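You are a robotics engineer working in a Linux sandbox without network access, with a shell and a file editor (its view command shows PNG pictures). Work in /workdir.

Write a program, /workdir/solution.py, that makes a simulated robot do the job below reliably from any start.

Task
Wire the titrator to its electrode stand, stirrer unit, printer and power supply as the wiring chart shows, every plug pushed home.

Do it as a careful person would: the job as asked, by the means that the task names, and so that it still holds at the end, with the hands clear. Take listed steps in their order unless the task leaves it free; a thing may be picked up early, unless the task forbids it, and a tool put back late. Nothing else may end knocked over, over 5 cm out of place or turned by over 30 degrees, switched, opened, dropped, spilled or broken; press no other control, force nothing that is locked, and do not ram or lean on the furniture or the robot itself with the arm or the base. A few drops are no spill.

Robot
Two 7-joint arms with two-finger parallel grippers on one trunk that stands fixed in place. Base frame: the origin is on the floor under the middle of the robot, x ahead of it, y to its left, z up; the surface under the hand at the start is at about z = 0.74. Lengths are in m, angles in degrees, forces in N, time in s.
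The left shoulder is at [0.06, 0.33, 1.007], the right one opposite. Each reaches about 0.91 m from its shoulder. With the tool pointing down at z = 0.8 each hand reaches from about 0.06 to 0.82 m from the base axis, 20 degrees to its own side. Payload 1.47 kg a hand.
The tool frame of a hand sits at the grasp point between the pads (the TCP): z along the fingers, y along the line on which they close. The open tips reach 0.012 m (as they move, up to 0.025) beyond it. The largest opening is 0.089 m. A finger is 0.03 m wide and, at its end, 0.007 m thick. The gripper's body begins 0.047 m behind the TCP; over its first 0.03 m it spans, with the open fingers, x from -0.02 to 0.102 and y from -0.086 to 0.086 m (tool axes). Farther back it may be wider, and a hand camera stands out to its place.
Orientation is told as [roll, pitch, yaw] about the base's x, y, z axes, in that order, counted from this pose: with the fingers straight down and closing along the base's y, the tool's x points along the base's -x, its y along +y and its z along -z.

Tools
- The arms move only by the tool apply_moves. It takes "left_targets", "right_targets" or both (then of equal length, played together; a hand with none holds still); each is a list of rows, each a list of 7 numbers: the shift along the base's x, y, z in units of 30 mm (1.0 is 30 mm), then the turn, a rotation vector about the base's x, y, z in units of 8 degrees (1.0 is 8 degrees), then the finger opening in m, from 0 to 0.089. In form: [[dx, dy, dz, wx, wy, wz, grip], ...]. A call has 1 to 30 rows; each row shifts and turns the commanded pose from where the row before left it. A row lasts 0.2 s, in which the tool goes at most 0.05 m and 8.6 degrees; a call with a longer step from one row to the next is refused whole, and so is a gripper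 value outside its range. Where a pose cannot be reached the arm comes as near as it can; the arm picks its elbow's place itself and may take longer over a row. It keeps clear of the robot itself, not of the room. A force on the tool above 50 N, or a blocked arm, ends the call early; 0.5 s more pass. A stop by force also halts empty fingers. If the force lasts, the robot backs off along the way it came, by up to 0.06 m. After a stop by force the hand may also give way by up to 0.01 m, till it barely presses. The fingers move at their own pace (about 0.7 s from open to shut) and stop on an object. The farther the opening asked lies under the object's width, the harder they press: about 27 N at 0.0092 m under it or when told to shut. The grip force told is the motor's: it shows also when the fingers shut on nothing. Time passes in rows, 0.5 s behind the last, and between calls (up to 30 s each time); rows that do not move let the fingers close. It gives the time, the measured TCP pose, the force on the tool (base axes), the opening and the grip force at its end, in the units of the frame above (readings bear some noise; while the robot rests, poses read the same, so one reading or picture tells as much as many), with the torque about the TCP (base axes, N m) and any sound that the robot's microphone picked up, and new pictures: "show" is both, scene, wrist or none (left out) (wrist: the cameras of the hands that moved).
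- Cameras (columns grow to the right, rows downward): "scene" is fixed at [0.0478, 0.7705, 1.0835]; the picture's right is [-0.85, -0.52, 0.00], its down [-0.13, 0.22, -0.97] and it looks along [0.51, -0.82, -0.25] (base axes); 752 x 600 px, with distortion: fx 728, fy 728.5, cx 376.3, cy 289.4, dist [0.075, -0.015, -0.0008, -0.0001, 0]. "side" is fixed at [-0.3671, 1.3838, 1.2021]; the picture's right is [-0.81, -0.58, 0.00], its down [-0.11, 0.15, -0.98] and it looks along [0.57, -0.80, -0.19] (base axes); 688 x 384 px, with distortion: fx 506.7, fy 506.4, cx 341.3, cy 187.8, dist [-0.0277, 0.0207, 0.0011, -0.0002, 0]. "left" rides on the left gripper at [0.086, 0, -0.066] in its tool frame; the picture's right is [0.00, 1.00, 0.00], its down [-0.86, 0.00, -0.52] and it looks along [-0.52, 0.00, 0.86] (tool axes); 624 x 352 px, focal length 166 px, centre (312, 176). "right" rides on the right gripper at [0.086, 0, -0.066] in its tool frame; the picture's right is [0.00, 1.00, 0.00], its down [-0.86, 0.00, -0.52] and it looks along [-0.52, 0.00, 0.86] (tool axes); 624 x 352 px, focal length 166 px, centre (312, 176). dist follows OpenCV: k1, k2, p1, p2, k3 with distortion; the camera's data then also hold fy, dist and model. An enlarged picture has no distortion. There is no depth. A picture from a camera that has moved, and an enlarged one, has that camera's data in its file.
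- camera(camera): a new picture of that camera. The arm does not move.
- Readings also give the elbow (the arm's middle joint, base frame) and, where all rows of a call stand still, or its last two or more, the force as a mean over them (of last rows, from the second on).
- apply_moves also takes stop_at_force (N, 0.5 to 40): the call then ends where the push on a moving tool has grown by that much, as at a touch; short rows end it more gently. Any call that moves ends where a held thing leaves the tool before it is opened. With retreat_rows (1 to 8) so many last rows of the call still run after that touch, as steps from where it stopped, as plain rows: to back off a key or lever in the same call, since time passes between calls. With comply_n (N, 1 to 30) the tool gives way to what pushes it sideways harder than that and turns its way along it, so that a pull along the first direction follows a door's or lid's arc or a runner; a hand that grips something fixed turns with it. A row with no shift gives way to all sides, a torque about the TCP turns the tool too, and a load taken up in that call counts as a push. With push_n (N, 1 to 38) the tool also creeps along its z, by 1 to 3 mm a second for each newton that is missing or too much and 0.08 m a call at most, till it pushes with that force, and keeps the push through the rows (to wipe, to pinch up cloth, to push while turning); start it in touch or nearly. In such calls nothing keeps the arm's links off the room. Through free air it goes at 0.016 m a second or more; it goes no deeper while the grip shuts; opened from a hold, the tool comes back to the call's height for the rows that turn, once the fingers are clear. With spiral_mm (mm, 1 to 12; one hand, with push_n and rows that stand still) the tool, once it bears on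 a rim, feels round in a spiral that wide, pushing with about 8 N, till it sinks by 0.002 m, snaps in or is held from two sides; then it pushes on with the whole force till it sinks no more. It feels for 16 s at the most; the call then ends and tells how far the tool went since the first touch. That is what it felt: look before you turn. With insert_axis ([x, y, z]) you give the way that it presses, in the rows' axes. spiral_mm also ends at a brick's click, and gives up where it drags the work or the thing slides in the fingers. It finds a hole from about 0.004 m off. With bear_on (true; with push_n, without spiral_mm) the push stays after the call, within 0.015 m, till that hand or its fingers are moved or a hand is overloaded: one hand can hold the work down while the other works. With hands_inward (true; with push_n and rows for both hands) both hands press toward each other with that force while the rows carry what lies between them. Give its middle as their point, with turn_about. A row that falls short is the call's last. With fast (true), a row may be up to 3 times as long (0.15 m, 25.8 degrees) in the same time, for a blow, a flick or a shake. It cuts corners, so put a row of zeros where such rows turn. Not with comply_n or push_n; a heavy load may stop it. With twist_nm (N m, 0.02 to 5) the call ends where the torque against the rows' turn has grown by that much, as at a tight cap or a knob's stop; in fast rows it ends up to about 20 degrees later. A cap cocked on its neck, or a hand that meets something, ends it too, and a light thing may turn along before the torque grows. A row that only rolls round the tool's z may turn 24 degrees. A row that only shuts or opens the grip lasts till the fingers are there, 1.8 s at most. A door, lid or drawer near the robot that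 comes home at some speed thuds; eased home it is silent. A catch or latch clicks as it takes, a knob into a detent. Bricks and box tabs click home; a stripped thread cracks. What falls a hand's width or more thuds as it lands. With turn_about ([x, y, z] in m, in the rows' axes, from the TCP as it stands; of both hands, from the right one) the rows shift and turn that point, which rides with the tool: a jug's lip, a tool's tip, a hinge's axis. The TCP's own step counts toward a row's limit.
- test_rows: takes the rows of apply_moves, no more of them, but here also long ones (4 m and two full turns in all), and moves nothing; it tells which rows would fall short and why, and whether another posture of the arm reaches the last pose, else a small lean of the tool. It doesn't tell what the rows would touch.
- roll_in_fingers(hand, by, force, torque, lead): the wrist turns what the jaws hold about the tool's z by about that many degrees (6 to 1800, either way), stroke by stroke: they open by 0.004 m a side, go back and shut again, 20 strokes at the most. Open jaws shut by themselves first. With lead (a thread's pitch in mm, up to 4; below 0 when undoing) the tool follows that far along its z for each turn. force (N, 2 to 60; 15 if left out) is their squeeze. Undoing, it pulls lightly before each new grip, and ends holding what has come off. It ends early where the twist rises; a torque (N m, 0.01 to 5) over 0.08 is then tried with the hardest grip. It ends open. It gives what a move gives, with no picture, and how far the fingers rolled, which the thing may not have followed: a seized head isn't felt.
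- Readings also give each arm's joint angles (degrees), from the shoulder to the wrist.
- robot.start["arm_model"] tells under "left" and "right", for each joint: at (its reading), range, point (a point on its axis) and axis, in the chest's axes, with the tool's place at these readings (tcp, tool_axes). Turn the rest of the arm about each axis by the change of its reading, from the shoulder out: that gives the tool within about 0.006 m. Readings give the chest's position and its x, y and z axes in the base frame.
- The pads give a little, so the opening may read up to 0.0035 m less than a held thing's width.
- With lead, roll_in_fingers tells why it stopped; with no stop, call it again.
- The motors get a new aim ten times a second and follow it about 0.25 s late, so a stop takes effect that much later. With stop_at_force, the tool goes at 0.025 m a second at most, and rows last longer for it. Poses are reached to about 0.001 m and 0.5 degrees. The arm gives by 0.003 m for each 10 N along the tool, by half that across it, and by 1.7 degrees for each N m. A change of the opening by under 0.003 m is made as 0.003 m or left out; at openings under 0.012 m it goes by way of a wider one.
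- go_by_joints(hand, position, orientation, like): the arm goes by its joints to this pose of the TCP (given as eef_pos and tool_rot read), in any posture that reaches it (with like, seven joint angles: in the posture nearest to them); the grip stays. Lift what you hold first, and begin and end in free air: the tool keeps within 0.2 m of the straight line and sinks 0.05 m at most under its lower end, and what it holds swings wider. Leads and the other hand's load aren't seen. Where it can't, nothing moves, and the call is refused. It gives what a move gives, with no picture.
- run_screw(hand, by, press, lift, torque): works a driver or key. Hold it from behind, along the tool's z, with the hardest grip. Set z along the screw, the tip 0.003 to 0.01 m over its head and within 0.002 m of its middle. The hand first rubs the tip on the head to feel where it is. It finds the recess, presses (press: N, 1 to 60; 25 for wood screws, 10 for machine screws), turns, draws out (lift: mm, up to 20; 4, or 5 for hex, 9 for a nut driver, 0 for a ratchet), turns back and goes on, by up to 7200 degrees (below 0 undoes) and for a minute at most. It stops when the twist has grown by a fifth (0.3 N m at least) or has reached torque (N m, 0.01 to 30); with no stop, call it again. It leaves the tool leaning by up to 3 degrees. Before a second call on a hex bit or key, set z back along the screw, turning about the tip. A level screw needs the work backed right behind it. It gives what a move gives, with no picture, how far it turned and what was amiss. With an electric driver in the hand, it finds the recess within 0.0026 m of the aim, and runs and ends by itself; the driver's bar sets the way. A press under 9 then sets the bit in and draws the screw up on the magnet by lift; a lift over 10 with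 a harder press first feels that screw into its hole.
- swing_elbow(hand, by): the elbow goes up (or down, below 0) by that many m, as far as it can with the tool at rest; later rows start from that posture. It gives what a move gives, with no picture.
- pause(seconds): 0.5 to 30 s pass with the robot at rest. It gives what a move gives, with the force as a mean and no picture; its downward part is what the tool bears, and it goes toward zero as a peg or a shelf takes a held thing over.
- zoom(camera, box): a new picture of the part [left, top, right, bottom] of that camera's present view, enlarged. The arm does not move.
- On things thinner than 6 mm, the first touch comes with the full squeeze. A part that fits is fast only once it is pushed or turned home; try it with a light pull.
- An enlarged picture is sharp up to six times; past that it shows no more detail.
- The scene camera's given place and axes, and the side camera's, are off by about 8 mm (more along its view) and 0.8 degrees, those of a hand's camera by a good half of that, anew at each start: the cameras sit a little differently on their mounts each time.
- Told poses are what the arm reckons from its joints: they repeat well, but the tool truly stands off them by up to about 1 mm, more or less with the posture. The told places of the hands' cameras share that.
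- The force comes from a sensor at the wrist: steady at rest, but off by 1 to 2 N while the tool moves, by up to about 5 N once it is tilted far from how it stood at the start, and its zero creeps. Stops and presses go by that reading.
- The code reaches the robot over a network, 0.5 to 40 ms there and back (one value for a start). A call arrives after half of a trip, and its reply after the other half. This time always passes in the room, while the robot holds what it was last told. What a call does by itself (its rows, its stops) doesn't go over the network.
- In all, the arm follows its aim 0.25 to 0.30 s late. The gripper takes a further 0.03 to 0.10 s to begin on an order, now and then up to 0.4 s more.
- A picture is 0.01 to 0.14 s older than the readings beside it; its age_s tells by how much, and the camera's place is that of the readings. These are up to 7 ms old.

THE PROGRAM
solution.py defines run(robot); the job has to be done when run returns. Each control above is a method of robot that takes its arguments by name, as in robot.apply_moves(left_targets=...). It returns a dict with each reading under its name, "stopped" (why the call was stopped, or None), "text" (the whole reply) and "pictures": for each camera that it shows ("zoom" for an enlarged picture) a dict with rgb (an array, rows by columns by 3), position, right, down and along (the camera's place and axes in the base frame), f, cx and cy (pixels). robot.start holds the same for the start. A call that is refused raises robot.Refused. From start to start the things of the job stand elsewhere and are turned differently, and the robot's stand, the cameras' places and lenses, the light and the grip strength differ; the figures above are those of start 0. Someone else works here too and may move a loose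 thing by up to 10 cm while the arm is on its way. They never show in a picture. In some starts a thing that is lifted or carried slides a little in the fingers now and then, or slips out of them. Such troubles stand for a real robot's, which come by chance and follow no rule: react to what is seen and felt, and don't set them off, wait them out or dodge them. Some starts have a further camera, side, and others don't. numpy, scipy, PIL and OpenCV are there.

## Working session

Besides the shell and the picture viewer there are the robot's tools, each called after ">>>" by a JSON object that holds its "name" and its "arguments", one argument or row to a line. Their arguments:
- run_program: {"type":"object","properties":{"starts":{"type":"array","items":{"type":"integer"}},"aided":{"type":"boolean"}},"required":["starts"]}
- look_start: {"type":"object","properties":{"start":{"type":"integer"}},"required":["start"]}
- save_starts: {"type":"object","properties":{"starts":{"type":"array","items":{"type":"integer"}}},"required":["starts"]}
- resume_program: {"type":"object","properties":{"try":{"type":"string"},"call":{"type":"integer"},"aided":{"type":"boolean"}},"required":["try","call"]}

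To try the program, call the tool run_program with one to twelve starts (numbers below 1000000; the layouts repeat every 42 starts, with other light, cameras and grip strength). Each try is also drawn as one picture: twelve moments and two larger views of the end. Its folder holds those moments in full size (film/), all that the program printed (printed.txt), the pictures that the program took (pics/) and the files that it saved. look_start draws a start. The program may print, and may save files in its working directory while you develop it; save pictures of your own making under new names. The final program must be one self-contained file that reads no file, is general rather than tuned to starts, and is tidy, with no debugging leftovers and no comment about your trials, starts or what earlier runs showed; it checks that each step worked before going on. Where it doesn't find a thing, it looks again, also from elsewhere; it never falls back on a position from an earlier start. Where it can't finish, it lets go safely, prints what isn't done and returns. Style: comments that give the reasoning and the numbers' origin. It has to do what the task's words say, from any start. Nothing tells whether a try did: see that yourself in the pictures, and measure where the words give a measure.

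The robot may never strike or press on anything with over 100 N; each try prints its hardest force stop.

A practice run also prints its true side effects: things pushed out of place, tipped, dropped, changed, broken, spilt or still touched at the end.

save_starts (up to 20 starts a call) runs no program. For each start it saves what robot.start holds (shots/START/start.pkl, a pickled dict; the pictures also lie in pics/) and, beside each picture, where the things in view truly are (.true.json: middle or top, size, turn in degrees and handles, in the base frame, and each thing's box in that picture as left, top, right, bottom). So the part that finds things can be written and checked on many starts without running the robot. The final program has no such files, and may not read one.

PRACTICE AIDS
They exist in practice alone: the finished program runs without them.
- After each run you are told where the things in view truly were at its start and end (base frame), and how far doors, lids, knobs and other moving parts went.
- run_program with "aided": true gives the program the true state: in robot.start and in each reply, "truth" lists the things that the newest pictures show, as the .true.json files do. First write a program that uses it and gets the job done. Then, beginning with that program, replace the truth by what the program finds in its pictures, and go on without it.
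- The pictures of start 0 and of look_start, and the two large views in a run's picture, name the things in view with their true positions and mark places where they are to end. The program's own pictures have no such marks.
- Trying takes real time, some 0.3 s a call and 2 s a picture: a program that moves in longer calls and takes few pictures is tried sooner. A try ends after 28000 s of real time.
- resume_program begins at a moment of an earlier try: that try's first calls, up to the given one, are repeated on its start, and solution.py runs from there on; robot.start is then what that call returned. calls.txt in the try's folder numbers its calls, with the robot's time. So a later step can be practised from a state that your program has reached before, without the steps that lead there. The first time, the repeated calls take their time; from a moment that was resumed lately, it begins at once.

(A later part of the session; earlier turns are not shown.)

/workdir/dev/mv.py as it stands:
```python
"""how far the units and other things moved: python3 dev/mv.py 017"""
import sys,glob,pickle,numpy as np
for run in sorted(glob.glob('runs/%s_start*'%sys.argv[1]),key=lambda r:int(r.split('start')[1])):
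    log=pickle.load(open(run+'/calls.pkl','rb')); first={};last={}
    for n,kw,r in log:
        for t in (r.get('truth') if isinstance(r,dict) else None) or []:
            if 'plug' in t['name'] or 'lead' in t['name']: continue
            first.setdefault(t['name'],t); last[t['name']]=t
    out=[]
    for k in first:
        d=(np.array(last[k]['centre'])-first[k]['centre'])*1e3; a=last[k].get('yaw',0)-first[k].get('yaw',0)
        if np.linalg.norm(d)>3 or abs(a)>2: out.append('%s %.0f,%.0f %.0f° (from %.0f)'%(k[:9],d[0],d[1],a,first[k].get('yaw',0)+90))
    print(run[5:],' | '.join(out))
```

>>> {"name": "run_program", "arguments": {
  "starts": [87,95,96,100,104,114,115,109,111,113,112,106],
  "aided": true
}}

```text
start 87: the program ran to its end; ended at 918 s after 491 calls; force stops 0; side effects: none; picture: runs/024_start87/film.png
truly, at the start (base frame, m): red lead middle [0.35, 0.042, 0.743]; red plug middle [0.435, 0.116, 0.746], turned -63.0 degrees; red plug middle [0.461, 0.066, 0.746], turned -63.0 degrees; yellow lead middle [0.387, 0.504, 0.742]; yellow plug middle [0.499, 0.496, 0.746], turned -108.0 degrees; yellow plug middle [0.481, 0.443, 0.746], turned -108.0 degrees; blue lead middle [0.34, -0.135, 0.743]; blue plug middle [0.446, -0.166, 0.747], turned -121.0 degrees; blue plug middle [0.417, -0.214, 0.746], turned -121.0 degrees; black lead middle [0.352, -0.084, 0.744]; black plug middle [0.429, -0.005, 0.747], turned -61.0 degrees; black plug middle [0.459, -0.054, 0.746], turned -60.0 degrees; printer middle [0.606, -0.098, 0.787], turned -96.0 degrees; power supply middle [0.624, -0.232, 0.779], turned -90.0 degrees; titrator middle [0.634, 0.103, 0.821], turned -92.0 degrees; stirrer unit middle [0.625, 0.307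, 0.779], turned -82.0 degrees
truly, at the end (base frame, m): red lead middle [0.445, 0.333, 0.757]; red plug middle [0.541, 0.432, 0.785], turned -90.0 degrees; red plug middle [0.555, 0.202, 0.785], turned -92.0 degrees; yellow lead middle [0.455, 0.209, 0.758]; yellow plug middle [0.543, 0.295, 0.785], turned -82.0 degrees; yellow plug middle [0.551, 0.126, 0.785], turned -93.0 degrees; blue lead middle [0.425, -0.04, 0.757]; blue plug middle [0.546, 0.05, 0.785], turned -92.0 degrees; blue plug middle [0.521, -0.089, 0.785], turned -96.0 degrees; black lead middle [0.45, -0.073, 0.759]; black plug middle [0.544, 0.012, 0.785], turned -93.0 degrees; black plug middle [0.538, -0.232, 0.785], turned -91.0 degrees; electrode stand middle [0.625, 0.433, 0.85], turned -90.0 degrees

start 95: the program ran to its end; ended at 799 s after 427 calls; force stops 0; side effects: none; picture: runs/024_start95/film.png
truly, at the start (base frame, m): red lead middle [0.395, -0.05, 0.743]; red plug middle [0.484, 0.017, 0.746], turned -67.0 degrees; red plug middle [0.506, -0.034, 0.746], turned -67.0 degrees; yellow lead middle [0.434, 0.163, 0.742]; yellow plug middle [0.526, 0.226, 0.746], turned -70.0 degrees; yellow plug middle [0.545, 0.173, 0.746], turned -70.0 degrees; blue lead middle [0.386, -0.362, 0.742]; blue plug middle [0.453, -0.274, 0.746], turned -52.0 degrees; blue plug middle [0.487, -0.319, 0.746], turned -52.0 degrees; black lead middle [0.361, -0.114, 0.742]; black plug middle [0.468, -0.09, 0.747], turned -94.0 degrees; black plug middle [0.468, -0.143, 0.746], turned -90.0 degrees; printer middle [0.669, -0.251, 0.787], turned -88.0 degrees; titrator middle [0.67, -0.055, 0.821], turned -92.0 degrees; power supply middle [0.674, -0.381, 0.779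], turned -96.0 degrees; stirrer unit middle [0.674, 0.16, 0.779], turned -90.0 degrees
truly, at the end (base frame, m): red lead middle [0.476, 0.153, 0.758]; red plug middle [0.579, 0.279, 0.785], turned -79.0 degrees; red plug middle [0.59, 0.043, 0.785], turned -92.0 degrees; yellow lead middle [0.481, 0.056, 0.757]; yellow plug middle [0.59, 0.159, 0.785], turned -90.0 degrees; yellow plug middle [0.587, -0.034, 0.785], turned -92.0 degrees; blue lead middle [0.48, -0.184, 0.757]; blue plug middle [0.583, -0.109, 0.785], turned -91.0 degrees; blue plug middle [0.585, -0.254, 0.785], turned -88.0 degrees; black lead middle [0.479, -0.25, 0.758]; black plug middle [0.582, -0.147, 0.785], turned -91.0 degrees; black plug middle [0.589, -0.371, 0.785], turned -97.0 degrees

start 96: the program ran to its end; ended at 759 s after 408 calls; force stops 0; side effects: none; picture: runs/024_start96/film.png
truly, at the start (base frame, m): red lead middle [0.453, 0.07, 0.743]; red plug middle [0.554, 0.119, 0.746], turned -80.0 degrees; red plug middle [0.564, 0.065, 0.746], turned -81.0 degrees; yellow lead middle [0.462, 0.357, 0.742]; yellow plug middle [0.571, 0.335, 0.746], turned -116.0 degrees; yellow plug middle [0.547, 0.285, 0.746], turned -116.0 degrees; blue lead middle [0.444, -0.374, 0.742]; blue plug middle [0.54, -0.32, 0.746], turned -75.0 degrees; blue plug middle [0.554, -0.374, 0.746], turned -75.0 degrees; black lead middle [0.444, -0.008, 0.743]; black plug middle [0.558, -0.001, 0.747], turned -100.0 degrees; black plug middle [0.54, -0.056, 0.746], turned -101.0 degrees; printer middle [0.737, -0.215, 0.787], turned -92.0 degrees; titrator middle [0.726, -0.01, 0.821], turned -94.0 degrees; power supply middle [0.72, -0.358, 0.779], turned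 -115.0 degrees
truly, at the end (base frame, m): red lead middle [0.525, 0.203, 0.757]; red plug middle [0.624, 0.323, 0.785], turned -89.0 degrees; red plug middle [0.649, 0.091, 0.785], turned -94.0 degrees; yellow lead middle [0.535, 0.101, 0.757]; yellow plug middle [0.644, 0.19, 0.785], turned -88.0 degrees; yellow plug middle [0.644, 0.015, 0.785], turned -94.0 degrees; blue lead middle [0.538, -0.137, 0.757]; blue plug middle [0.637, -0.061, 0.785], turned -94.0 degrees; blue plug middle [0.652, -0.211, 0.785], turned -92.0 degrees; black lead middle [0.533, -0.193, 0.758]; black plug middle [0.634, -0.099, 0.785], turned -94.0 degrees; black plug middle [0.643, -0.321, 0.785], turned -116.0 degrees

start 100: the program ran to its end; ended at 764 s after 428 calls; force stops 0; side effects: none; picture: runs/024_start100/film.png
truly, at the start (base frame, m): red lead middle [0.308, 0.088, 0.743]; red plug middle [0.411, 0.127, 0.746], turned -86.0 degrees; red plug middle [0.421, 0.08, 0.747], turned -82.0 degrees; yellow lead middle [0.295, 0.32, 0.742]; yellow plug middle [0.393, 0.373, 0.746], turned -76.0 degrees; yellow plug middle [0.406, 0.319, 0.746], turned -76.0 degrees; blue lead middle [0.327, -0.155, 0.742]; blue plug middle [0.427, -0.111, 0.746], turned -81.0 degrees; blue plug middle [0.436, -0.166, 0.746], turned -81.0 degrees; black lead middle [0.316, -0.007, 0.745]; black plug middle [0.421, 0.027, 0.746], turned -84.0 degrees; black plug middle [0.425, -0.026, 0.746], turned -87.0 degrees; printer middle [0.586, -0.092, 0.787], turned -89.0 degrees; titrator middle [0.583, 0.103, 0.821], turned -88.0 degrees; stirrer unit middle [0.588, 0.305, 0.779], turned -90.0 degrees; electrode stand middle [0.561, 0.43, 0.85], turned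 -92.0 degrees
truly, at the end (base frame, m): red lead middle [0.381, 0.314, 0.756]; red plug middle [0.477, 0.434, 0.785], turned -92.0 degrees; red plug middle [0.497, 0.196, 0.785], turned -89.0 degrees; yellow lead middle [0.392, 0.213, 0.758]; yellow plug middle [0.505, 0.305, 0.785], turned -90.0 degrees; yellow plug middle [0.499, 0.12, 0.785], turned -88.0 degrees; blue lead middle [0.392, -0.025, 0.758]; blue plug middle [0.5, 0.044, 0.785], turned -88.0 degrees; blue plug middle [0.501, -0.095, 0.785], turned -88.0 degrees; black lead middle [0.384, -0.118, 0.757]; black plug middle [0.501, 0.005, 0.785], turned -88.0 degrees; black plug middle [0.475, -0.232, 0.785], turned -86.0 degrees; electrode stand middle [0.561, 0.43, 0.85], turned -92.0 degrees; stirrer unit middle [0.588, 0.305, 0.779], turned -90.0 degrees

start 104: the program ran to its end; ended at 947 s after 527 calls; force stops 0; side effects: none; picture: runs/024_start104/film.png
truly, at the start (base frame, m): red lead middle [0.481, 0.097, 0.744]; red plug middle [0.592, 0.124, 0.747], turned -90.0 degrees; red plug middle [0.59, 0.068, 0.746], turned -90.0 degrees; yellow lead middle [0.496, 0.224, 0.743]; yellow plug middle [0.598, 0.267, 0.746], turned -81.0 degrees; yellow plug middle [0.607, 0.212, 0.746], turned -81.0 degrees; blue lead middle [0.372, -0.327, 0.736]; blue plug middle [0.48, -0.314, 0.746], turned -98.0 degrees; blue plug middle [0.472, -0.37, 0.746], turned -98.0 degrees; black lead middle [0.439, -0.022, 0.743]; black plug middle [0.55, -0.034, 0.746], turned -111.0 degrees; black plug middle [0.529, -0.086, 0.746], turned -111.0 degrees; stirrer unit middle [0.724, 0.14, 0.779], turned -86.0 degrees; electrode stand middle [0.732, 0.284, 0.85], turned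 -85.0 degrees; printer middle [0.709, -0.252, 0.787], turned -86.0 degrees; titrator middle [0.726, -0.054, 0.821], turned -90.0 degrees
truly, at the end (base frame, m): red lead middle [0.539, 0.139, 0.757]; red plug middle [0.65, 0.277, 0.785], turned -84.0 degrees; red plug middle [0.642, 0.04, 0.785], turned -90.0 degrees; yellow lead middle [0.532, 0.043, 0.756]; yellow plug middle [0.64, 0.135, 0.785], turned -86.0 degrees; yellow plug middle [0.642, -0.036, 0.785], turned -90.0 degrees; blue lead middle [0.536, -0.221, 0.76]; blue plug middle [0.64, -0.113, 0.785], turned -87.0 degrees; blue plug middle [0.646, -0.272, 0.785], turned -78.0 degrees; black lead middle [0.523, -0.251, 0.756]; black plug middle [0.641, -0.15, 0.785], turned -89.0 degrees; black plug middle [0.615, -0.372, 0.785], turned -91.0 degrees

start 114: the program ran to its end; ended at 807 s after 437 calls; force stops 0; side effects: none; picture: runs/024_start114/film.png
truly, at the start (base frame, m): red lead middle [0.301, -0.058, 0.743]; red plug middle [0.397, 0.003, 0.746], turned -73.0 degrees; red plug middle [0.411, -0.051, 0.746], turned -74.0 degrees; yellow lead middle [0.238, 0.27, 0.739]; yellow plug middle [0.349, 0.278, 0.746], turned -101.0 degrees; yellow plug middle [0.339, 0.223, 0.746], turned -101.0 degrees; blue lead middle [0.298, -0.297, 0.743]; blue plug middle [0.408, -0.289, 0.746], turned -98.0 degrees; blue plug middle [0.4, -0.336, 0.746], turned -99.0 degrees; black lead middle [0.307, -0.13, 0.743]; black plug middle [0.412, -0.092, 0.747], turned -85.0 degrees; black plug middle [0.417, -0.152, 0.746], turned -89.0 degrees; stirrer unit middle [0.551, 0.162, 0.779], turned -96.0 degrees; electrode stand middle [0.569, 0.298, 0.85], turned -79.0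 degrees; titrator middle [0.573, -0.044, 0.821], turned -90.0 degrees; printer middle [0.581, -0.251, 0.787], turned -92.0 degrees
truly, at the end (base frame, m): red lead middle [0.379, 0.162, 0.759]; red plug middle [0.487, 0.282, 0.785], turned -79.0 degrees; red plug middle [0.491, 0.052, 0.785], turned -91.0 degrees; yellow lead middle [0.371, 0.07, 0.756]; yellow plug middle [0.468, 0.171, 0.785], turned -96.0 degrees; yellow plug middle [0.49, -0.024, 0.785], turned -91.0 degrees; blue lead middle [0.388, -0.165, 0.761]; blue plug middle [0.487, -0.101, 0.785], turned -90.0 degrees; blue plug middle [0.495, -0.248, 0.785], turned -92.0 degrees; black lead middle [0.389, -0.255, 0.758]; black plug middle [0.487, -0.139, 0.785], turned -90.0 degrees; black plug middle [0.495, -0.37, 0.785], turned -96.0 degrees; power supply middle [0.581, -0.379, 0.779], turned -96.0 degrees; electrode stand middle [0.569, 0.298, 0.85], turned -79.0 degrees

start 115: the program ran to its end; ended at 1020 s after 571 calls; force stops 0; side effects: none; picture: runs/024_start115/film.png
truly, at the start (base frame, m): red lead middle [0.273, 0.067, 0.743]; red plug middle [0.373, 0.118, 0.746], turned -77.0 degrees; red plug middle [0.386, 0.064, 0.747], turned -77.0 degrees; yellow lead middle [0.234, 0.38, 0.739]; yellow plug middle [0.345, 0.373, 0.746], turned -108.0 degrees; yellow plug middle [0.327, 0.32, 0.746], turned -108.0 degrees; blue lead middle [0.282, -0.195, 0.742]; blue plug middle [0.391, -0.207, 0.746], turned -108.0 degrees; blue plug middle [0.368, -0.257, 0.746], turned -112.0 degrees; black lead middle [0.314, -0.025, 0.744]; black plug middle [0.428, -0.015, 0.746], turned -100.0 degrees; black plug middle [0.408, -0.073, 0.746], turned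 -100.0 degrees; stirrer unit middle [0.588, 0.255, 0.779], turned -90.0 degrees; printer middle [0.548, -0.143, 0.787], turned -89.0 degrees; titrator middle [0.573, 0.05, 0.821], turned -91.0 degrees; electrode stand middle [0.582, 0.377, 0.85], turned -86.0 degrees
truly, at the end (base frame, m): red lead middle [0.386, 0.259, 0.758]; red plug middle [0.499, 0.371, 0.785], turned -86.0 degrees; red plug middle [0.492, 0.147, 0.785], turned -92.0 degrees; yellow lead middle [0.388, 0.166, 0.761]; yellow plug middle [0.504, 0.255, 0.785], turned -90.0 degrees; yellow plug middle [0.49, 0.071, 0.785], turned -92.0 degrees; blue lead middle [0.382, -0.096, 0.759]; blue plug middle [0.486, -0.005, 0.785], turned -90.0 degrees; blue plug middle [0.502, -0.141, 0.785], turned -88.0 degrees; black lead middle [0.387, -0.165, 0.757]; black plug middle [0.485, -0.043, 0.785], turned -91.0 degrees; black plug middle [0.495, -0.28, 0.785], turned -88.0 degrees; electrode stand middle [0.582, 0.377, 0.85], turned -86.0 degrees

start 109: the program ran to its end; ended at 731 s after 390 calls; force stops 0; side effects: none; picture: runs/024_start109/film.png
truly, at the start (base frame, m): red lead middle [0.381, 0.005, 0.742]; red plug middle [0.463, 0.082, 0.746], turned -61.0 degrees; red plug middle [0.49, 0.033, 0.746], turned -61.0 degrees; yellow lead middle [0.33, 0.225, 0.742]; yellow plug middle [0.442, 0.232, 0.746], turned -101.0 degrees; yellow plug middle [0.431, 0.177, 0.746], turned -101.0 degrees; blue lead middle [0.329, -0.349, 0.742]; blue plug middle [0.437, -0.332, 0.746], turned -96.0 degrees; blue plug middle [0.431, -0.388, 0.746], turned -96.0 degrees; black lead middle [0.341, -0.1, 0.744]; black plug middle [0.451, -0.083, 0.747], turned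 -97.0 degrees; black plug middle [0.443, -0.141, 0.746], turned -96.0 degrees; printer middle [0.613, -0.251, 0.787], turned -92.0 degrees; titrator middle [0.618, -0.051, 0.821], turned -87.0 degrees; power supply middle [0.618, -0.376, 0.779], turned -92.0 degrees; stirrer unit middle [0.638, 0.155, 0.779], turned -90.0 degrees
truly, at the end (base frame, m): red lead middle [0.424, 0.162, 0.757]; red plug middle [0.535, 0.27, 0.785], turned -86.0 degrees; red plug middle [0.53, 0.04, 0.785], turned -87.0 degrees; yellow lead middle [0.436, 0.063, 0.757]; yellow plug middle [0.554, 0.155, 0.785], turned -90.0 degrees; yellow plug middle [0.533, -0.036, 0.785], turned -88.0 degrees; blue lead middle [0.424, -0.174, 0.756]; blue plug middle [0.535, -0.112, 0.785], turned -87.0 degrees; blue plug middle [0.528, -0.248, 0.785], turned -92.0 degrees; black lead middle [0.43, -0.261, 0.759]; black plug middle [0.537, -0.151, 0.785], turned -87.0 degrees; black plug middle [0.532, -0.372, 0.785], turned -93.0 degrees; power supply middle [0.618, -0.376, 0.779], turned -93.0 degrees

start 111: the program ran to its end; ended at 846 s after 456 calls; force stops 0; side effects: none; picture: runs/024_start111/film.png
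truly, at the start (base frame, m): red lead middle [0.501, 0.05, 0.743]; red plug middle [0.608, 0.069, 0.746], turned -95.0 degrees; red plug middle [0.61, 0.011, 0.746], turned -95.0 degrees; yellow lead middle [0.484, 0.214, 0.744]; yellow plug middle [0.575, 0.279, 0.746], turned -68.0 degrees; yellow plug middle [0.596, 0.227, 0.746], turned -68.0 degrees; blue lead middle [0.404, -0.179, 0.743]; blue plug middle [0.509, -0.221, 0.746], turned -125.0 degrees; blue plug middle [0.47, -0.261, 0.746], turned -125.0 degrees; black lead middle [0.411, -0.094, 0.743]; black plug middle [0.491, -0.017, 0.747], turned -63.0 degrees; black plug middle [0.517, -0.067, 0.746], turned -62.0 degrees; printer middle [0.729, -0.204, 0.787], turned -96.0 degrees; titrator middle [0.738, 0.0, 0.821], turned -90.0 degrees; power supply middle [0.738, -0.33, 0.779], turned -90.0 degrees
truly, at the end (base frame, m): red lead middle [0.546, 0.198, 0.757]; red plug middle [0.655, 0.33, 0.785], turned -90.0 degrees; red plug middle [0.655, 0.095, 0.785], turned -91.0 degrees; yellow lead middle [0.544, 0.104, 0.758]; yellow plug middle [0.647, 0.205, 0.785], turned -93.0 degrees; yellow plug middle [0.655, 0.019, 0.785], turned -90.0 degrees; blue lead middle [0.54, -0.123, 0.757]; blue plug middle [0.653, -0.057, 0.785], turned -88.0 degrees; blue plug middle [0.643, -0.195, 0.784], turned -96.0 degrees; black lead middle [0.545, -0.213, 0.758]; black plug middle [0.653, -0.095, 0.786], turned -90.0 degrees; black plug middle [0.653, -0.329, 0.785], turned -91.0 degrees

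start 113: the program ran to its end; ended at 609 s after 335 calls; force stops 0; side effects: none; picture: runs/024_start113/film.png
truly, at the start (base frame, m): red lead middle [0.281, -0.066, 0.742]; red plug middle [0.383, -0.02, 0.746], turned -80.0 degrees; red plug middle [0.393, -0.075, 0.746], turned -80.0 degrees; yellow lead middle [0.271, 0.274, 0.742]; yellow plug middle [0.382, 0.262, 0.746], turned -111.0 degrees; yellow plug middle [0.362, 0.209, 0.746], turned -111.0 degrees; blue lead middle [0.269, -0.441, 0.742]; blue plug middle [0.34, -0.357, 0.746], turned -55.0 degrees; blue plug middle [0.372, -0.403, 0.746], turned -55.0 degrees; black lead middle [0.336, -0.153, 0.744]; black plug middle [0.458, -0.189, 0.746], turned -118.0 degrees; black plug middle [0.432, -0.239, 0.746], turned -118.0 degrees; stirrer unit middle [0.576, 0.105, 0.779], turned -99.0 degrees; titrator middle [0.581, -0.098, 0.821], turned -89.0 degrees; electrode stand middle [0.588, 0.23, 0.85], turned -90.0 degrees; wiring chart middle [0.814, -0.077, 0.918], turned -89.0 degrees
truly, at the end (base frame, m): red lead middle [0.393, 0.117, 0.757]; red plug middle [0.505, 0.23, 0.785], turned -90.0 degrees; red plug middle [0.496, -0.004, 0.785], turned -89.0 degrees; yellow lead middle [0.388, 0.023, 0.757]; yellow plug middle [0.494, 0.118, 0.785], turned -99.0 degrees; yellow plug middle [0.497, -0.08, 0.785], turned -90.0 degrees; blue lead middle [0.386, -0.226, 0.757]; blue plug middle [0.496, -0.156, 0.785], turned -89.0 degrees; blue plug middle [0.491, -0.306, 0.785], turned -93.0 degrees; black lead middle [0.373, -0.309, 0.759]; black plug middle [0.497, -0.194, 0.785], turned -89.0 degrees; black plug middle [0.482, -0.434, 0.785], turned -94.0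 degrees; power supply middle [0.568, -0.439, 0.779], turned -93.0 degrees; printer middle [0.577, -0.31, 0.787], turned -93.0 degrees

start 112: the program ran to its end; ended at 679 s after 377 calls; force stops 0; side effects: none; picture: runs/024_start112/film.png
truly, at the start (base frame, m): red lead middle [0.374, 0.081, 0.742]; red plug middle [0.478, 0.125, 0.746], turned -81.0 degrees; red plug middle [0.486, 0.07, 0.746], turned -81.0 degrees; yellow lead middle [0.269, 0.264, 0.735]; yellow plug middle [0.379, 0.28, 0.746], turned -96.0 degrees; yellow plug middle [0.373, 0.225, 0.746], turned -96.0 degrees; blue lead middle [0.384, -0.22, 0.747]; blue plug middle [0.5, -0.232, 0.746], turned -120.0 degrees; blue plug middle [0.472, -0.28, 0.746], turned -120.0 degrees; black lead middle [0.357, -0.122, 0.742]; black plug middle [0.467, -0.124, 0.746], turned -106.0 degrees; black plug middle [0.452, -0.178, 0.746], turned -106.0 degrees; printer middle [0.638, -0.255, 0.787], turned -90.0 degrees; power supply middle [0.638, -0.38, 0.779], turned -90.0 degrees; titrator middle [0.627, -0.05, 0.821], turned -91.0 degrees; stirrer unit middle [0.611, 0.155, 0.779], turned -87.0 degrees
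truly, at the end (base frame, m): red lead middle [0.425, 0.158, 0.757]; red plug middle [0.517, 0.278, 0.785], turned -92.0 degrees; red plug middle [0.546, 0.047, 0.785], turned -92.0 degrees; yellow lead middle [0.426, 0.055, 0.757]; yellow plug middle [0.528, 0.151, 0.785], turned -87.0 degrees; yellow plug middle [0.544, -0.03, 0.785], turned -91.0 degrees; blue lead middle [0.439, -0.163, 0.759]; blue plug middle [0.552, -0.255, 0.786], turned 90.0 degrees; blue plug middle [0.54, -0.106, 0.785], turned 90.0 degrees; black lead middle [0.442, -0.267, 0.756]; black plug middle [0.539, -0.144, 0.785], turned -91.0 degrees; black plug middle [0.553, -0.38, 0.785], turned -90.0 degrees; power supply middle [0.638, -0.38, 0.779], turned -90.0 degrees

start 106: the program ran to its end; ended at 876 s after 478 calls; force stops 0; side effects: none; picture: runs/024_start106/film.png
truly, at the start (base frame, m): red lead middle [0.286, 0.064, 0.744]; red plug middle [0.387, 0.017, 0.747], turned -129.0 degrees; red plug middle [0.354, -0.025, 0.746], turned -129.0 degrees; yellow lead middle [0.334, 0.148, 0.743]; yellow plug middle [0.43, 0.201, 0.746], turned -73.0 degrees; yellow plug middle [0.448, 0.148, 0.746], turned -73.0 degrees; blue lead middle [0.232, -0.352, 0.738]; blue plug middle [0.323, -0.29, 0.746], turned -71.0 degrees; blue plug middle [0.341, -0.343, 0.746], turned -71.0 degrees; black lead middle [0.313, -0.043, 0.742]; black plug middle [0.422, -0.041, 0.746], turned -103.0 degrees; black plug middle [0.41, -0.096, 0.746], turned -102.0 degrees; stirrer unit middle [0.573, 0.15, 0.779], turned -88.0 degrees; titrator middle [0.585, -0.047, 0.821], turned -88.0 degrees; electrode stand middle [0.559, 0.278, 0.85], turned -96.0 degrees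; printer middle [0.563, -0.251, 0.787], turned -97.0 degrees
truly, at the end (base frame, m): red lead middle [0.382, 0.159, 0.757]; red plug middle [0.477, 0.286, 0.785], turned -95.0 degrees; red plug middle [0.498, 0.045, 0.785], turned -88.0 degrees; yellow lead middle [0.392, 0.064, 0.757]; yellow plug middle [0.489, 0.147, 0.785], turned -87.0 degrees; yellow plug middle [0.501, -0.031, 0.785], turned -88.0 degrees; blue lead middle [0.386, -0.171, 0.761]; blue plug middle [0.501, -0.107, 0.785], turned -88.0 degrees; blue plug middle [0.477, -0.241, 0.785], turned -96.0 degrees; black lead middle [0.394, -0.256, 0.758]; black plug middle [0.503, -0.145, 0.785], turned -87.0 degrees; black plug middle [0.503, -0.38, 0.785], turned -90.0 degrees; power supply middle [0.588, -0.38, 0.779], turned -90.0 degrees; electrode stand middle [0.56, 0.278, 0.85], turned -95.0 degrees
```

```bash
cd /workdir; python3 dev/ev.py 024; python3 dev/mv.py 024; grep -h "inspect" runs/024*/dbg.txt | awk '{print $4}' | sort -n | sed -n '1p;$p'; grep "pulled\|DRAW" runs/024*/dbg.txt | cut -c1-200
```

```text
024_start87 connects 15 calls 492 real 1393 home 0 2 1 2 1 1 2 3 | 
    entries 57:24,0,30(0/115) 79:12,0,30(0/11) 187:-36,0,30(0/154) 226:36,0,30(29/274) 250:0,32,30(0/175) 267:0,32,30(0/166) 413:36,0,30(8/229)
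    [240] TROUBLE the red plug has to be taken anew
    [257] TROUBLE the fingers met something beside the red plug
    [274] TROUBLE the fingers met something beside the red plug
    [403] TROUBLE the red plug lies badly
    [428] TROUBLE the red plug has slid in the fingers
024_start95 connects 12 calls 428 real 1234 home 1 2 2 2 2 2 1 1 | 
    entries 96:0,-32,30(0/217) 120:36,0,30(1/233) 144:-12,0,30(0/41) 182:12,0,30(0/21) 195:24,0,23(0/62)
    [185] TROUBLE the right arm does not get where it has to
024_start96 connects 11 calls 409 real 1152 home 2 2 2 1 1 2 2 1 | 
024_start100 connects 12 calls 429 real 1157 home 1 2 2 2 2 2 2 3 | 
    entries 142:12,0,23(19/100) 159:0,0,23(48/87) 234:-12,0,30(0/87) 272:0,0,23(3/86)
    [149] TROUBLE the fingers met something beside the black plug
024_start104 connects 13 calls 528 real 1403 home 1 2 1 3 3 2 1 2 | 
    entries 187:12,0,30(4/50) 475:12,0,30(0/68)
    [314] TROUBLE there is no room beside the yellow plug
    [394] TROUBLE the black plug lies badly
024_start106 connects 14 calls 479 real 1310 home 2 1 2 1 2 1 1 2 | 
    entries 33:24,0,30(0/109) 73:0,-32,30(0/104) 272:-24,0,30(0/88)
    [237] TROUBLE there is no room beside the yellow plug
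    [262] TROUBLE there is no room beside the yellow plug
    [323] TROUBLE there is no room beside the yellow plug
    [348] TROUBLE there is no room beside the yellow plug
    [405] TROUBLE the yellow plug lies badly
    [423] TROUBLE the yellow plug lies badly
024_start109 connects 10 calls 391 real 1138 home 1 1 1 1 2 2 2 2 | 
    entries 106:-24,0,30(0/302) 241:-24,0,30(0/120) 277:12,0,30(6/276) 340:24,0,30(0/115)
    [231] TROUBLE there is no room beside the red plug
    [328] TROUBLE there is no room beside the red plug
024_start111 connects 13 calls 457 real 1268 home 2 3 2 1 3 2 1 2 | 
    entries 65:24,0,30(0/86) 102:-48,0,23(122/242) 194:0,-32,30(0/163)
    [111] TROUBLE the black plug is not squarely in the fingers
    [208] TROUBLE the black plug has to be taken anew
    [225] TROUBLE the fingers met something beside the black plug
    [294] TROUBLE there is no room beside the red plug
    [321] TROUBLE there is no room beside the red plug
024_start112 connects 10 calls 378 real 1062 home 2 2 1 1 1 2 2 2 | 
    entries 31:36,0,30(6/316) 106:0,32,30(0/149) 125:-12,0,30(0/77) 331:0,32,23(2/207)
    [113] TROUBLE the fingers met something beside the blue plug
    [213] TROUBLE there is no room beside the blue plug
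024_start113 connects 8 calls 336 real 1000 home 2 1 2 2 1 1 2 1 | 
    entries 106:24,0,30(0/295)
024_start114 connects 12 calls 438 real 1251 home 2 1 1 3 1 2 3 1 | 
    entries 180:12,0,23(0/156) 289:-48,0,30(0/176)
    [343] TROUBLE there is no room beside the red plug
024_start115 connects 14 calls 572 real 1453 home 2 2 2 2 1 1 1 2 | 
    entries 57:12,0,30(0/57) 179:24,0,30(0/179) 290:12,0,23(18/119) 350:24,0,30(0/105) 385:36,0,23(10/240)
    [340] TROUBLE there is no room beside the black plug
    [503] pushed False 41.59 slid 74.52
    [511] TROUBLE the blue plug does not go home
024_start87 
024_start95 
024_start96 
024_start100 
024_start104 printer 20,-2 8° (from 4)
024_start106 
024_start109 
024_start111 
024_start112 
024_start113 
024_start114 
024_start115 printer 40,4 1° (from 1)
-1.84
9.28
runs/024_start104/dbg.txt:[305] DRAW left yel>sti [602.5 251.7 746.5|0.0 0.0 70.0] wound 0 at 3 cost 39 [576.9 203.6 765.0|0.0 0.0 42.0] to [526.03 153.61 746.5]
runs/024_start104/dbg.txt:[385] DRAW right bla>tit [537.1 31.3 746.5|0.0 0.0 110.0] wound 9 at 17 cost 70 [514.9 -154.0 765.0|0.0 0.0 -84.0] to [513.77 -313.97 746.5]
runs/024_start104/dbg.txt:[455] pulled 16.00 [-29.3 -0.4 -0.2|0.1 -0.2 0.0] True
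runs/024_start106/dbg.txt:[228] DRAW left yel>tit [461.5 150.5 746.5|0.0 0.0 50.0] wound 0 at 2 cost 8 [436.8 113.6 765.0|0.0 0.0 82.0] to [425.27 43.64 746.5]
runs/024_start106/dbg.txt:[253] DRAW left yel>tit [463.1 118.8 746.5|0.0 0.0 70.0] wound 0 at 11 cost 44 [445.9 -5.8 765.0|0.0 0.0 30.0] to [405.27 -75.78 746.5]
runs/024_start106/dbg.txt:[314] DRAW left yel>sti [447.6 200.4 746.5|0.0 0.0 70.0] wound 0 at 2 cost 8 [428.6 160.1 765.0|0.0 0.0 46.0] to [415.27 90.06 746.5]
runs/024_start106/dbg.txt:[339] DRAW left yel>sti [484.3 137.5 746.5|0.0 0.0 40.0] wound 0 at 3 cost 12 [439.5 106.2 765.0|0.0 0.0 10.0] to [375.27 76.22 746.5]
runs/024_start106/dbg.txt:[396] DRAW left yel>tit [491.9 25.7 746.5|0.0 0.0 30.0] wound 0 at 5 cost 20 [439.1 -23.9 765.0|0.0 0.0 70.0] to [415.27 -93.9 746.5]
runs/024_start106/dbg.txt:[414] DRAW left yel>tit [487.3 -84.3 746.5|0.0 0.0 -20.0] wound 10 at 12 cost 48 [355.6 -64.5 765.0|0.0 0.0 116.0] to [325.27 105.54 746.5]
runs/024_start109/dbg.txt:[222] DRAW left red>tit [506.5 42.7 746.5|0.0 0.0 -50.0] wound 24 at 26 cost 104 [382.1 225.4 765.0|0.0 0.0 90.0] to [457.05 365.41 746.5]
runs/024_start109/dbg.txt:[319] DRAW left red>tit [517.0 110.0 746.5|0.0 0.0 -50.0] wound 0 at 11 cost 45 [399.8 150.8 765.0|0.0 0.0 148.0] to [347.05 220.75 746.5]
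runs/024_start111/dbg.txt:[285] DRAW left red>tit [622.0 -10.4 746.5|0.0 0.0 -70.0] wound 0 at 4 cost 16 [589.0 43.3 765.0|0.0 0.0 -26.0] to [566.73 113.29 746.5]
runs/024_start111/dbg.txt:[312] DRAW left red>tit [612.2 74.4 746.5|0.0 0.0 -60.0] wound 0 at 6 cost 24 [546.7 118.1 765.0|0.0 0.0 -4.0] to [476.73 138.06 746.5]
runs/024_start112/dbg.txt:[204] DRAW right blu>pri [529.2 -271.7 746.5|0.0 0.0 -40.0] wound 0 at 2 cost 8 [496.2 -241.3 765.0|0.0 0.0 -36.0] to [447. -191.31 746.5]
runs/024_start114/dbg.txt:[334] DRAW left red>tit [445.3 50.8 746.5|0.0 0.0 -60.0] wound 0 at 3 cost 12 [410.7 91.9 765.0|0.0 0.0 -20.0] to [352.88 131.87 746.5]
runs/024_start115/dbg.txt:[331] DRAW right bla>tit [438.5 -109.6 746.5|0.0 0.0 30.0] wound 0 at 4 cost 16 [381.8 -135.5 765.0|0.0 0.0 -8.0] to [313.4 -155.46 746.5]
runs/024_start115/dbg.txt:[434] pulled 16.00 [-30.1 -0.2 -0.0|0.2 0.2 -0.2] True
runs/024_start87/dbg.txt:[395] DRAW left red>tit [463.0 130.6 746.5|0.0 0.0 -10.0] wound 0 at 13 cost 55 [362.7 231.9 765.0|0.0 0.0 94.0] to [363.89 321.94 746.5]
```

```bash
cd /workdir && awk -F'[][]' '$2>=405' runs/024_start115/dbg.txt | cut -c1-150 | grep -v "plugs \|wound F\|wound T"; echo; grep -n "CONNECT\|inspect\|pushed" runs/024_start104/dbg.txt | cut -c1-130
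```

```text
[405] push [7.29 0.37 -1.12] [-9.5 1.03 1.6] 
[406] push [7.92 0.47 -1.04] [-13. 0.74 3.5] 
[407] push [8.32 0.46 -1.04] [-14.7 0.34 2.5] 
[408] push [12.64 0.65 -0.86] [-9.9 -0.37 0.2] SNAP
[409] eased [12.6 0.61 -0.82] [-0.5 -0.1 -2.9]
[409] pushed True 9.90 slid -0.90
[414] face titrator 0.71 fit [1.7 5.8 2.6|0.3 -0.0 1.0] 0.95
[414] inspect yel>tit -0.50 1.00
[416] face titrator 0.72 fit [-1.8 2.9 0.6|-0.3 -0.0 -0.8] 1.00
[416] inspect red>tit -0.65 1.00
[418] face stirrer unit 0.63 fit [0.7 1.3 2.0|-0.0 -0.0 -0.4] 1.00
[418] inspect yel>sti -0.68 1.00
[420] face electrode stand 0.70 fit [1.1 0.3 2.4|-0.0 -0.0 0.2] 1.00
[420] inspect red>ele -0.15 1.00
[424] face power supply 0.71 fit [1.0 -0.3 1.9|0.0 0.1 -0.1] 1.00
[424] inspect bla>pow -0.68 0.69
[426] face printer 0.70 fit [-20.0 -14.3 2.8|0.1 0.2 6.2] 1.00
[426] inspect blu>pri 7.62 0.77
[428] face printer 0.75 fit [-0.1 -1.6 -0.1|-0.2 0.0 -0.7] 1.00
[428] inspect blu>pri 9.28 0.85
[430] face printer 0.75 fit [-0.5 1.6 0.0|0.2 -0.0 0.7] 1.00
[430] inspect blu>pri 7.58 0.69
[434] pulled 16.00 [-30.1 -0.2 -0.0|0.2 0.2 -0.2] True
[434] lay down [303.4 -137.1 746.5|0.0 0.0 0.0]
[442] face titrator 0.65 fit [-0.8 -7.8 -0.6|0.0 0.1 -0.2] 1.00
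[442] inspect bla>tit -1.13 0.73
[444] face titrator 0.71 fit [-0.7 1.4 0.2|-0.1 0.2 0.1] 1.00
[444] inspect blu>tit -0.56 1.00
[448] plan 0.00 blu>pri
[448] CONNECT blu>pri [316.5 -144.1 746.5|0.0 0.0 -70.0] failures 0 wound 0 goal None
[454] above 0.88 [-1.1 0.7 0.0|0.0 0.0 2.8] 1.00
[454] entry [0. 0. 30.] 0 direct 0 solid 0
[457] hover [0.5 -4.2 0.0|0.0 0.0 0.2] 1.00
[459] down [0.0 -0.3 0.0|-0.3 -0.1 0.0] False
[460] width 16.00 [10.9 0.0 -20.5|0.0 0.0 0.0]
[463] hold 16.00 [10.3 0.1 -20.6|-0.1 0.3 -0.0] 0.96
[465] face printer 0.89 fit [-0.0 0.5 0.2|0.0 0.0 -0.0] 1.00
[468] hold 16.00 [8.4 0.0 -19.5|-0.1 -3.6 0.1] 1.00
[468] lineup face [-0.3 -1.1 -2.5|0.0 0.0 0.0] 1.00
[470] touch [0.51 0.21 -0.58] [-1.31 -0.04 -0.2]
[471] push [1.46 0.23 -0.68] [-6.46 -0.1 2.8] 
[472] push [2.81 0.12 -0.48] [-7.98 -0.11 1.1] 
[473] push [4.4 0.14 -0.73] [-8.47 -0.85 1.5] 
[474] push [8.71 0.35 -0.78] [-7.42 0.32 -0.6] 
[475] push [13.73 -0.03 -0.87] [-4.68 0.48 -2.1] 
[476] push [18.54 0.03 -0.68] [-3.82 0.07 -2.2] 
[477] push [20.94 0.11 -0.98] [-7.54 -0.67 1.9] 
[478] push [24.35 -0.02 -1.08] [-4.19 0.32 -2.3] 
[479] push [27.68 -0.53 -0.97] [-6.91 0.36 1.] 
[480] push [29.57 -0.47 -0.83] [-5.87 -0.17 -1.2] 
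[481] push [33.45 -0.34 -0.97] [-6.83 0.15 0.1] 
[482] push [36.94 -0.69 -1.43] [-7.4 -0.38 -0.3] 
[483] push [41.35 -0.64 -1.58] [-7.58 -0.16 -1.] 
[484] push [45.54 -0.45 -1.67] [-8.65 -0.63 1.6] 
[485] push [49.87 -0.13 -1.73] [-5.9 0.34 -1.2] 
[486] push [53.25 -0.56 -1.83] [-7.09 -0.32 -0.7] 
[487] push [58.26 -0.78 -2.13] [-5.1 0.34 -1.7] 
[488] push [58.5 -0.72 -2.13] [-14.98 -1.35 5.6] 
[489] push [58.55 -0.58 -2.28] [-17.96 -0.98 5.5] 
[490] push [59.5 1.1 -2.18] [-19.14 1.69 3.4] 
[491] push [61.13 3.37 -2.28] [-21.74 4.23 1.3] 
[492] push [62.15 5.02 -2.53] [-22.64 5.96 1.] 
[493] push [64.98 9.11 -2.68] [-24.6 8.82 -0.4] 
[494] push [66.55 11.48 -2.73] [-25.08 9.79 -0.1] 
[495] push [68.22 13.59 -2.93] [-26.03 10.21 1.2] 
[496] push [69.13 13.8 -3.18] [-28.13 7.95 1.9] 
[497] push [70.82 13.71 -3.63] [-28.5 5.78 1.] 
[498] push [71.97 13.67 -3.58] [-28.71 4.9 -0.2] 
[499] push [74.22 13.79 -3.58] [-28.42 3.25 0.] 
[500] push [74.65 13.77 -3.57] [-34.8 1.33 3.4] 
[501] push [74.66 13.85 -3.57] [-37.92 1.42 3.] 
[502] push [74.68 13.9 -3.52] [-41.59 1.07 4.5] 
[503] eased [74.52 13.88 -3.53] [-4.9 -1.3 2.2]
[503] pushed False 41.59 slid 74.52
[505] lay down [411.8 -123.8 746.5|0.0 0.0 0.0]
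[511] TROUBLE the blue plug does not go home
[515] plan 0.00 blu>pri
[515] CONNECT blu>pri [408.0 -122.6 746.5|0.0 0.0 0.0] failures 1 wound 0 goal None
[521] above 0.88 [1.4 0.3 0.0|0.0 0.0 -2.7] 1.00
[521] entry [0. 0. 30.] 0 direct 0 solid 0
[524] hover [-2.0 -0.3 0.0|0.0 0.0 0.2] 1.00
[526] down [0.7 0.5 1.0|-0.3 -0.1 0.1] False
[527] width 16.00 [10.8 -0.0 -21.5|0.0 0.0 0.0]
[530] hold 16.00 [10.4 -0.0 -21.4|-0.0 0.2 -0.4] 1.00
[532] face printer 0.84 fit [-23.1 14.3 2.3|0.1 0.2 -5.9] 1.00
[535] hold 16.00 [10.4 0.1 -21.4|-0.1 0.4 -0.3] 1.00
[535] lineup face [-0.8 -1.1 -2.6|0.0 0.0 0.0] 1.00
[538] touch [1.56 -0.12 -0.46] [0.1 -0.2 -0.4]
[539] push [2.79 0.17 -0.47] [-4.9 0.01 1.3] 
[540] push [4.49 0.26 -0.37] [-6.19 0.34 0.1] 
[541] push [7.34 -0.3 -0.63] [-8.81 -0.21 1.] 
[542] push [9.91 -0.6 -0.41] [-6.91 -0.55 0.6] 
[543] push [14.12 -0.24 -0.51] [-7.11 -0.54 0.8] 
[544] push [16.11 -0.28 -0.68] [-11.93 -1.14 3.1] 
[545] push [16.72 -0.27 -0.61] [-14.61 -0.28 2.5] 
[546] push [20.54 0.09 -0.34] [-9.19 0.5 -0.3] SNAP
[547] eased [20.48 0.13 -0.28] [-0.19 0.3 -0.8]
[547] pushed True 9.19 slid 10.98
[554] face titrator 0.72 fit [0.6 3.4 0.9|-0.0 -0.4 0.1] 1.00
[554] inspect yel>tit -0.84 1.00
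[556] face titrator 0.70 fit [0.3 2.7 -0.1|0.1 0.1 0.0] 1.00
[556] inspect red>tit -0.85 1.00
[558] face stirrer unit 0.62 fit [0.3 -0.2 0.0|0.1 0.0 0.1] 1.00
[558] inspect yel>sti -0.70 1.00
[560] face electrode stand 0.73 fit [-0.3 -0.0 0.1|0.0 0.0 -0.2] 1.00
[560] inspect red>ele -0.08 1.00
[564] face power supply 0.67 fit [0.0 0.2 -0.1|-0.0 0.0 0.1] 1.00
[564] inspect bla>pow -0.74 0.71
[566] face printer 0.75 fit [0.2 -0.2 2.3|0.0 0.2 0.3] 1.00
[566] inspect blu>pri -0.39 1.00
[568] face titrator 0.69 fit [-0.6 -6.9 -0.2|0.0 0.0 -0.1] 1.00
[568] inspect bla>tit -0.75 0.69
[570] face titrator 0.71 fit [-0.2 0.4 -0.5|-0.0 0.1 -0.0] 0.99
[570] inspect blu>tit -0.46 1.00

14:[28] CONNECT bla>pow [532.5 -84.3 746.5|0.0 0.0 -20.0] failures 0 wound 0 goal [553.0 -158.3 746.5|0.0 0.0 -20.0]
30:[52] CONNECT red>tit [592.0 68.2 746.5|0.0 0.0 0.0] failures 0 wound 0 goal [553.0 -84.8 746.5|0.0 0.0 -20.0]
47:[73] CONNECT red>tit [553.1 -83.1 746.5|0.0 0.0 -40.0] failures 0 wound 0 goal None
67:[103] pushed True 12.09 slid -0.29
73:[110] CONNECT blu>tit [482.8 -314.2 746.5|0.0 0.0 -10.0] failures 0 wound 0 goal None
90:[139] pushed True 7.60 slid 1.44
96:[146] CONNECT bla>pow [552.3 -158.4 746.5|0.0 0.0 -30.0] failures 0 wound 0 goal None
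114:[174] pushed True 7.60 slid -0.38
120:[181] CONNECT blu>pri [483.0 -358.0 746.5|-0.0 -0.0 -90.0] failures 0 wound 0 goal None
138:[211] pushed True 13.61 slid 0.69
144:[218] CONNECT red>ele [597.3 124.4 746.5|0.0 0.0 10.0] failures 0 wound 0 goal None
163:[249] pushed True 8.84 slid -0.29
169:[256] CONNECT yel>tit [608.3 209.9 746.5|0.0 0.0 10.0] failures 0 wound 0 goal None
188:[286] pushed True 8.40 slid -0.64
194:[293] CONNECT yel>sti [602.5 251.7 746.5|0.0 0.0 70.0] failures 0 wound 0 goal None
209:[318] CONNECT yel>sti [560.0 195.1 746.5|0.0 0.0 70.0] failures 1 wound 0 goal None
227:[346] pushed True 8.00 slid -1.72
233:[356] inspect yel>tit -0.92 1.00
235:[358] inspect red>tit -1.45 1.00
237:[360] inspect yel>sti -0.58 1.00
239:[362] inspect red>ele -0.45 1.00
242:[366] inspect bla>pow -0.44 0.68
244:[368] inspect blu>pri -0.57 1.00
246:[370] inspect bla>tit 5.27 0.00
248:[372] inspect bla>tit 4.36 0.00
250:[374] inspect bla>tit 4.64 0.00
252:[376] inspect blu>tit -0.38 1.00
258:[380] CONNECT bla>tit [537.1 31.3 746.5|0.0 0.0 110.0] failures 0 wound 9 goal None
270:[398] CONNECT bla>tit [569.3 -201.7 746.5|0.0 0.0 30.0] failures 1 wound 0 goal None
289:[428] pushed True 11.20 slid 1.02
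292:[435] inspect yel>tit -1.14 1.00
294:[437] inspect red>tit -1.44 1.00
296:[439] inspect yel>sti -0.38 1.00
298:[441] inspect red>ele -0.43 1.00
301:[445] inspect bla>pow 0.11 0.67
303:[447] inspect blu>pri 7.29 0.77
305:[449] inspect blu>pri 6.04 0.37
307:[451] inspect blu>pri 6.20 0.73
311:[463] inspect bla>tit -1.01 0.71
313:[465] inspect blu>tit -0.41 1.00
319:[469] CONNECT blu>pri [520.8 -267.4 746.5|0.0 0.0 -30.0] failures 0 wound 0 goal None
343:[503] pushed True 9.37 slid 27.70
346:[510] inspect yel>tit -1.08 1.00
348:[512] inspect red>tit -1.15 1.00
350:[514] inspect yel>sti -0.32 1.00
352:[516] inspect red>ele -0.51 1.00
355:[520] inspect bla>pow -0.18 0.67
357:[522] inspect blu>pri -0.35 1.00
359:[524] inspect bla>tit -0.99 0.71
361:[526] inspect blu>tit -0.26 1.00
```

```bash
cd /workdir && cat dev/seat.py; python3 dev/seat.py 024_start115 blue printer | head -70;  grep -n "CONNECT" runs/024_start115/dbg.txt | cut -c1-130
```

```text
"""timeline of a plug near its port: python3 dev/seat.py RUN colour unit"""
import sys,pickle,numpy as np
TOT={'red':54,'yellow':53,'blue':49,'black':50}; K={'red':0,'yellow':2,'blue':4,'black':5}
log=pickle.load(open('runs/%s/calls.pkl'%sys.argv[1],'rb')); c,name=sys.argv[2:4]; off=(2.5-K[c])*36.7*(name=='titrator'); prev=None;U=None
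for i,(n,kw,r) in enumerate(log):
    tr=(r.get('truth') if isinstance(r,dict) else None) or []
    U=[t for t in tr if t['name']==name] or U; P=[t for t in tr if t['name']==c+' plug']
    if U and P:
        a=np.radians(U[0]['yaw']+90); R=np.array([[np.cos(a),np.sin(a)],[-np.sin(a),np.cos(a)]])
        d,p=min(((R@(np.array(p['centre'][:2])-U[0]['centre'][:2])*1e3+[70+TOT[c]/2-(TOT[c]-42),-off],p) for p in P),key=lambda x:np.linalg.norm(x[0]))
        v=(*d.round(1),p['centre'][2],p['yaw']-U[0]['yaw'],p['tilt'])
        if np.linalg.norm(d)<15 and v!=prev: print(i,n,*v,U[0]['centre'][:2])
        prev=v
305 apply_moves -11.5 -1.3 0.785 0.0 90 [0.548, -0.143]
306 apply_moves -5.5 -1.4 0.785 0.0 90 [0.548, -0.143]
307 apply_moves -4.5 -0.4 0.785 0.0 90 [0.548, -0.143]
309 apply_moves -2.5 -0.4 0.785 0.0 90 [0.548, -0.143]
310 apply_moves -1.5 -0.4 0.785 0.0 90 [0.548, -0.143]
311 apply_moves 1.5 -0.5 0.785 0.0 90 [0.549, -0.143]
338 apply_moves 1.5 -0.5 0.785 0.0 91 [0.549, -0.143]
340 apply_moves 0.2 -1.9 0.791 4.0 74 [0.54, -0.146]
341 apply_moves -3.0 1.0 0.781 -4.0 100 [0.528, -0.151]
355 apply_moves -3.3 -0.9 0.781 1.0 99 [0.528, -0.151]
358 apply_moves -3.2 0.1 0.781 -2.0 99 [0.528, -0.151]
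360 apply_moves -4.2 0.2 0.781 -3.0 99 [0.528, -0.151]
368 apply_moves -4.0 1.2 0.781 -3.0 99 [0.528, -0.151]
433 apply_moves -3.3 -0.9 0.781 0.0 99 [0.528, -0.151]
469 apply_moves -10.2 -0.1 0.784 0.0 95 [0.528, -0.151]
470 apply_moves -6.3 -0.6 0.783 0.0 94 [0.528, -0.151]
471 apply_moves -5.3 -0.7 0.783 0.0 94 [0.528, -0.151]
472 apply_moves -3.3 -0.9 0.783 1.0 94 [0.528, -0.151]
473 apply_moves -3.3 -0.9 0.783 0.0 94 [0.529, -0.151]
474 apply_moves -3.2 0.1 0.783 0.0 94 [0.533, -0.151]
475 apply_moves -2.3 -1.1 0.783 0.0 95 [0.538, -0.15]
476 apply_moves -3.3 -0.9 0.783 0.0 95 [0.543, -0.149]
477 apply_moves -2.3 -1.1 0.783 0.0 95 [0.545, -0.149]
478 apply_moves -3.3 -0.9 0.783 0.0 95 [0.549, -0.149]
479 apply_moves -3.3 0.6 0.783 -1.0 95 [0.552, -0.149]
481 apply_moves -3.3 0.6 0.783 -1.0 96 [0.558, -0.148]
482 apply_moves -2.3 0.5 0.783 -1.0 96 [0.561, -0.147]
484 apply_moves -2.3 0.5 0.782 -1.0 97 [0.569, -0.146]
485 apply_moves -3.3 0.6 0.782 -1.0 97 [0.574, -0.146]
486 apply_moves -2.3 0.5 0.782 -1.0 97 [0.577, -0.145]
489 apply_moves -2.3 0.5 0.782 -1.0 96 [0.582, -0.145]
490 apply_moves -2.2 -0.1 0.782 1.0 97 [0.583, -0.144]
491 apply_moves -2.1 -0.6 0.782 2.0 97 [0.584, -0.143]
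492 apply_moves -2.9 -1.1 0.782 2.0 98 [0.585, -0.142]
493 apply_moves -2.7 -1.3 0.782 5.0 98 [0.587, -0.14]
494 apply_moves -1.6 -3.4 0.782 7.0 98 [0.588, -0.139]
495 apply_moves -1.5 -2.0 0.782 7.0 99 [0.589, -0.139]
496 apply_moves -1.5 -2.0 0.781 7.0 99 [0.589, -0.139]
497 apply_moves -1.5 -2.0 0.781 7.0 100 [0.589, -0.139]
502 apply_moves -1.5 -2.0 0.781 7.0 101 [0.589, -0.139]
503 apply_moves -1.5 -2.0 0.781 7.0 100 [0.589, -0.139]
536 apply_moves -12.5 -0.3 0.786 1.0 91 [0.577, -0.139]
537 apply_moves -12.5 -1.3 0.786 1.0 91 [0.577, -0.139]
538 apply_moves -6.5 -1.4 0.785 1.0 91 [0.577, -0.139]
539 apply_moves -5.5 -1.4 0.785 1.0 90 [0.577, -0.139]
540 apply_moves -4.5 1.2 0.785 -1.0 90 [0.578, -0.139]
541 apply_moves -2.5 0.1 0.785 -1.0 90 [0.579, -0.139]
542 apply_moves -3.5 0.2 0.785 0.0 91 [0.582, -0.139]
543 apply_moves -2.5 0.1 0.785 0.0 91 [0.586, -0.139]
544 apply_moves -1.6 0.1 0.785 0.0 90 [0.587, -0.139]
545 apply_moves -1.6 0.1 0.785 0.0 91 [0.587, -0.139]
546 apply_moves 1.5 1.0 0.785 0.0 91 [0.588, -0.139]
14:[28] CONNECT bla>pow [412.5 -75.6 746.5|0.0 0.0 -10.0] failures 0 wound 0 goal [419.0 -144.6 746.5|0.0 0.0 -10.0]
30:[52] CONNECT red>tit [389.5 60.0 746.5|0.0 0.0 10.0] failures 0 wound 0 goal [419.0 -61.0 746.5|0.0 0.0 -10.0]
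45:[76] CONNECT bla>tit [433.1 -19.0 746.5|0.0 0.0 0.0] failures 0 wound 0 goal [419.0 -104.0 746.5|0.0 0.0 -20.0]
64:[100] CONNECT red>ele [377.2 119.1 746.5|0.0 0.0 20.0] failures 0 wound 0 goal None
93:[136] CONNECT yel>tit [331.8 320.6 746.5|0.0 0.0 -20.0] failures 0 wound 0 goal None
118:[173] CONNECT red>tit [409.3 27.2 746.5|-0.0 -0.0 -90.0] failures 0 wound 0 goal None
143:[210] CONNECT bla>pow [417.1 -148.2 746.5|0.0 0.0 -30.0] failures 0 wound 0 goal None
167:[247] CONNECT blu>tit [395.1 -208.0 746.5|0.0 0.0 -20.0] failures 0 wound 0 goal None
191:[284] CONNECT blu>pri [378.2 -256.7 746.5|0.0 0.0 -40.0] failures 0 wound 0 goal None
215:[319] CONNECT bla>tit [438.5 -109.6 746.5|0.0 0.0 30.0] failures 0 wound 0 goal None
230:[344] CONNECT bla>tit [380.8 -141.9 746.5|0.0 0.0 40.0] failures 1 wound 0 goal None
254:[379] CONNECT yel>sti [357.0 352.7 746.5|0.0 0.0 90.0] failures 0 wound 0 goal None
302:[448] CONNECT blu>pri [316.5 -144.1 746.5|0.0 0.0 -70.0] failures 0 wound 0 goal None
355:[515] CONNECT blu>pri [408.0 -122.6 746.5|0.0 0.0 0.0] failures 1 wound 0 goal None
```

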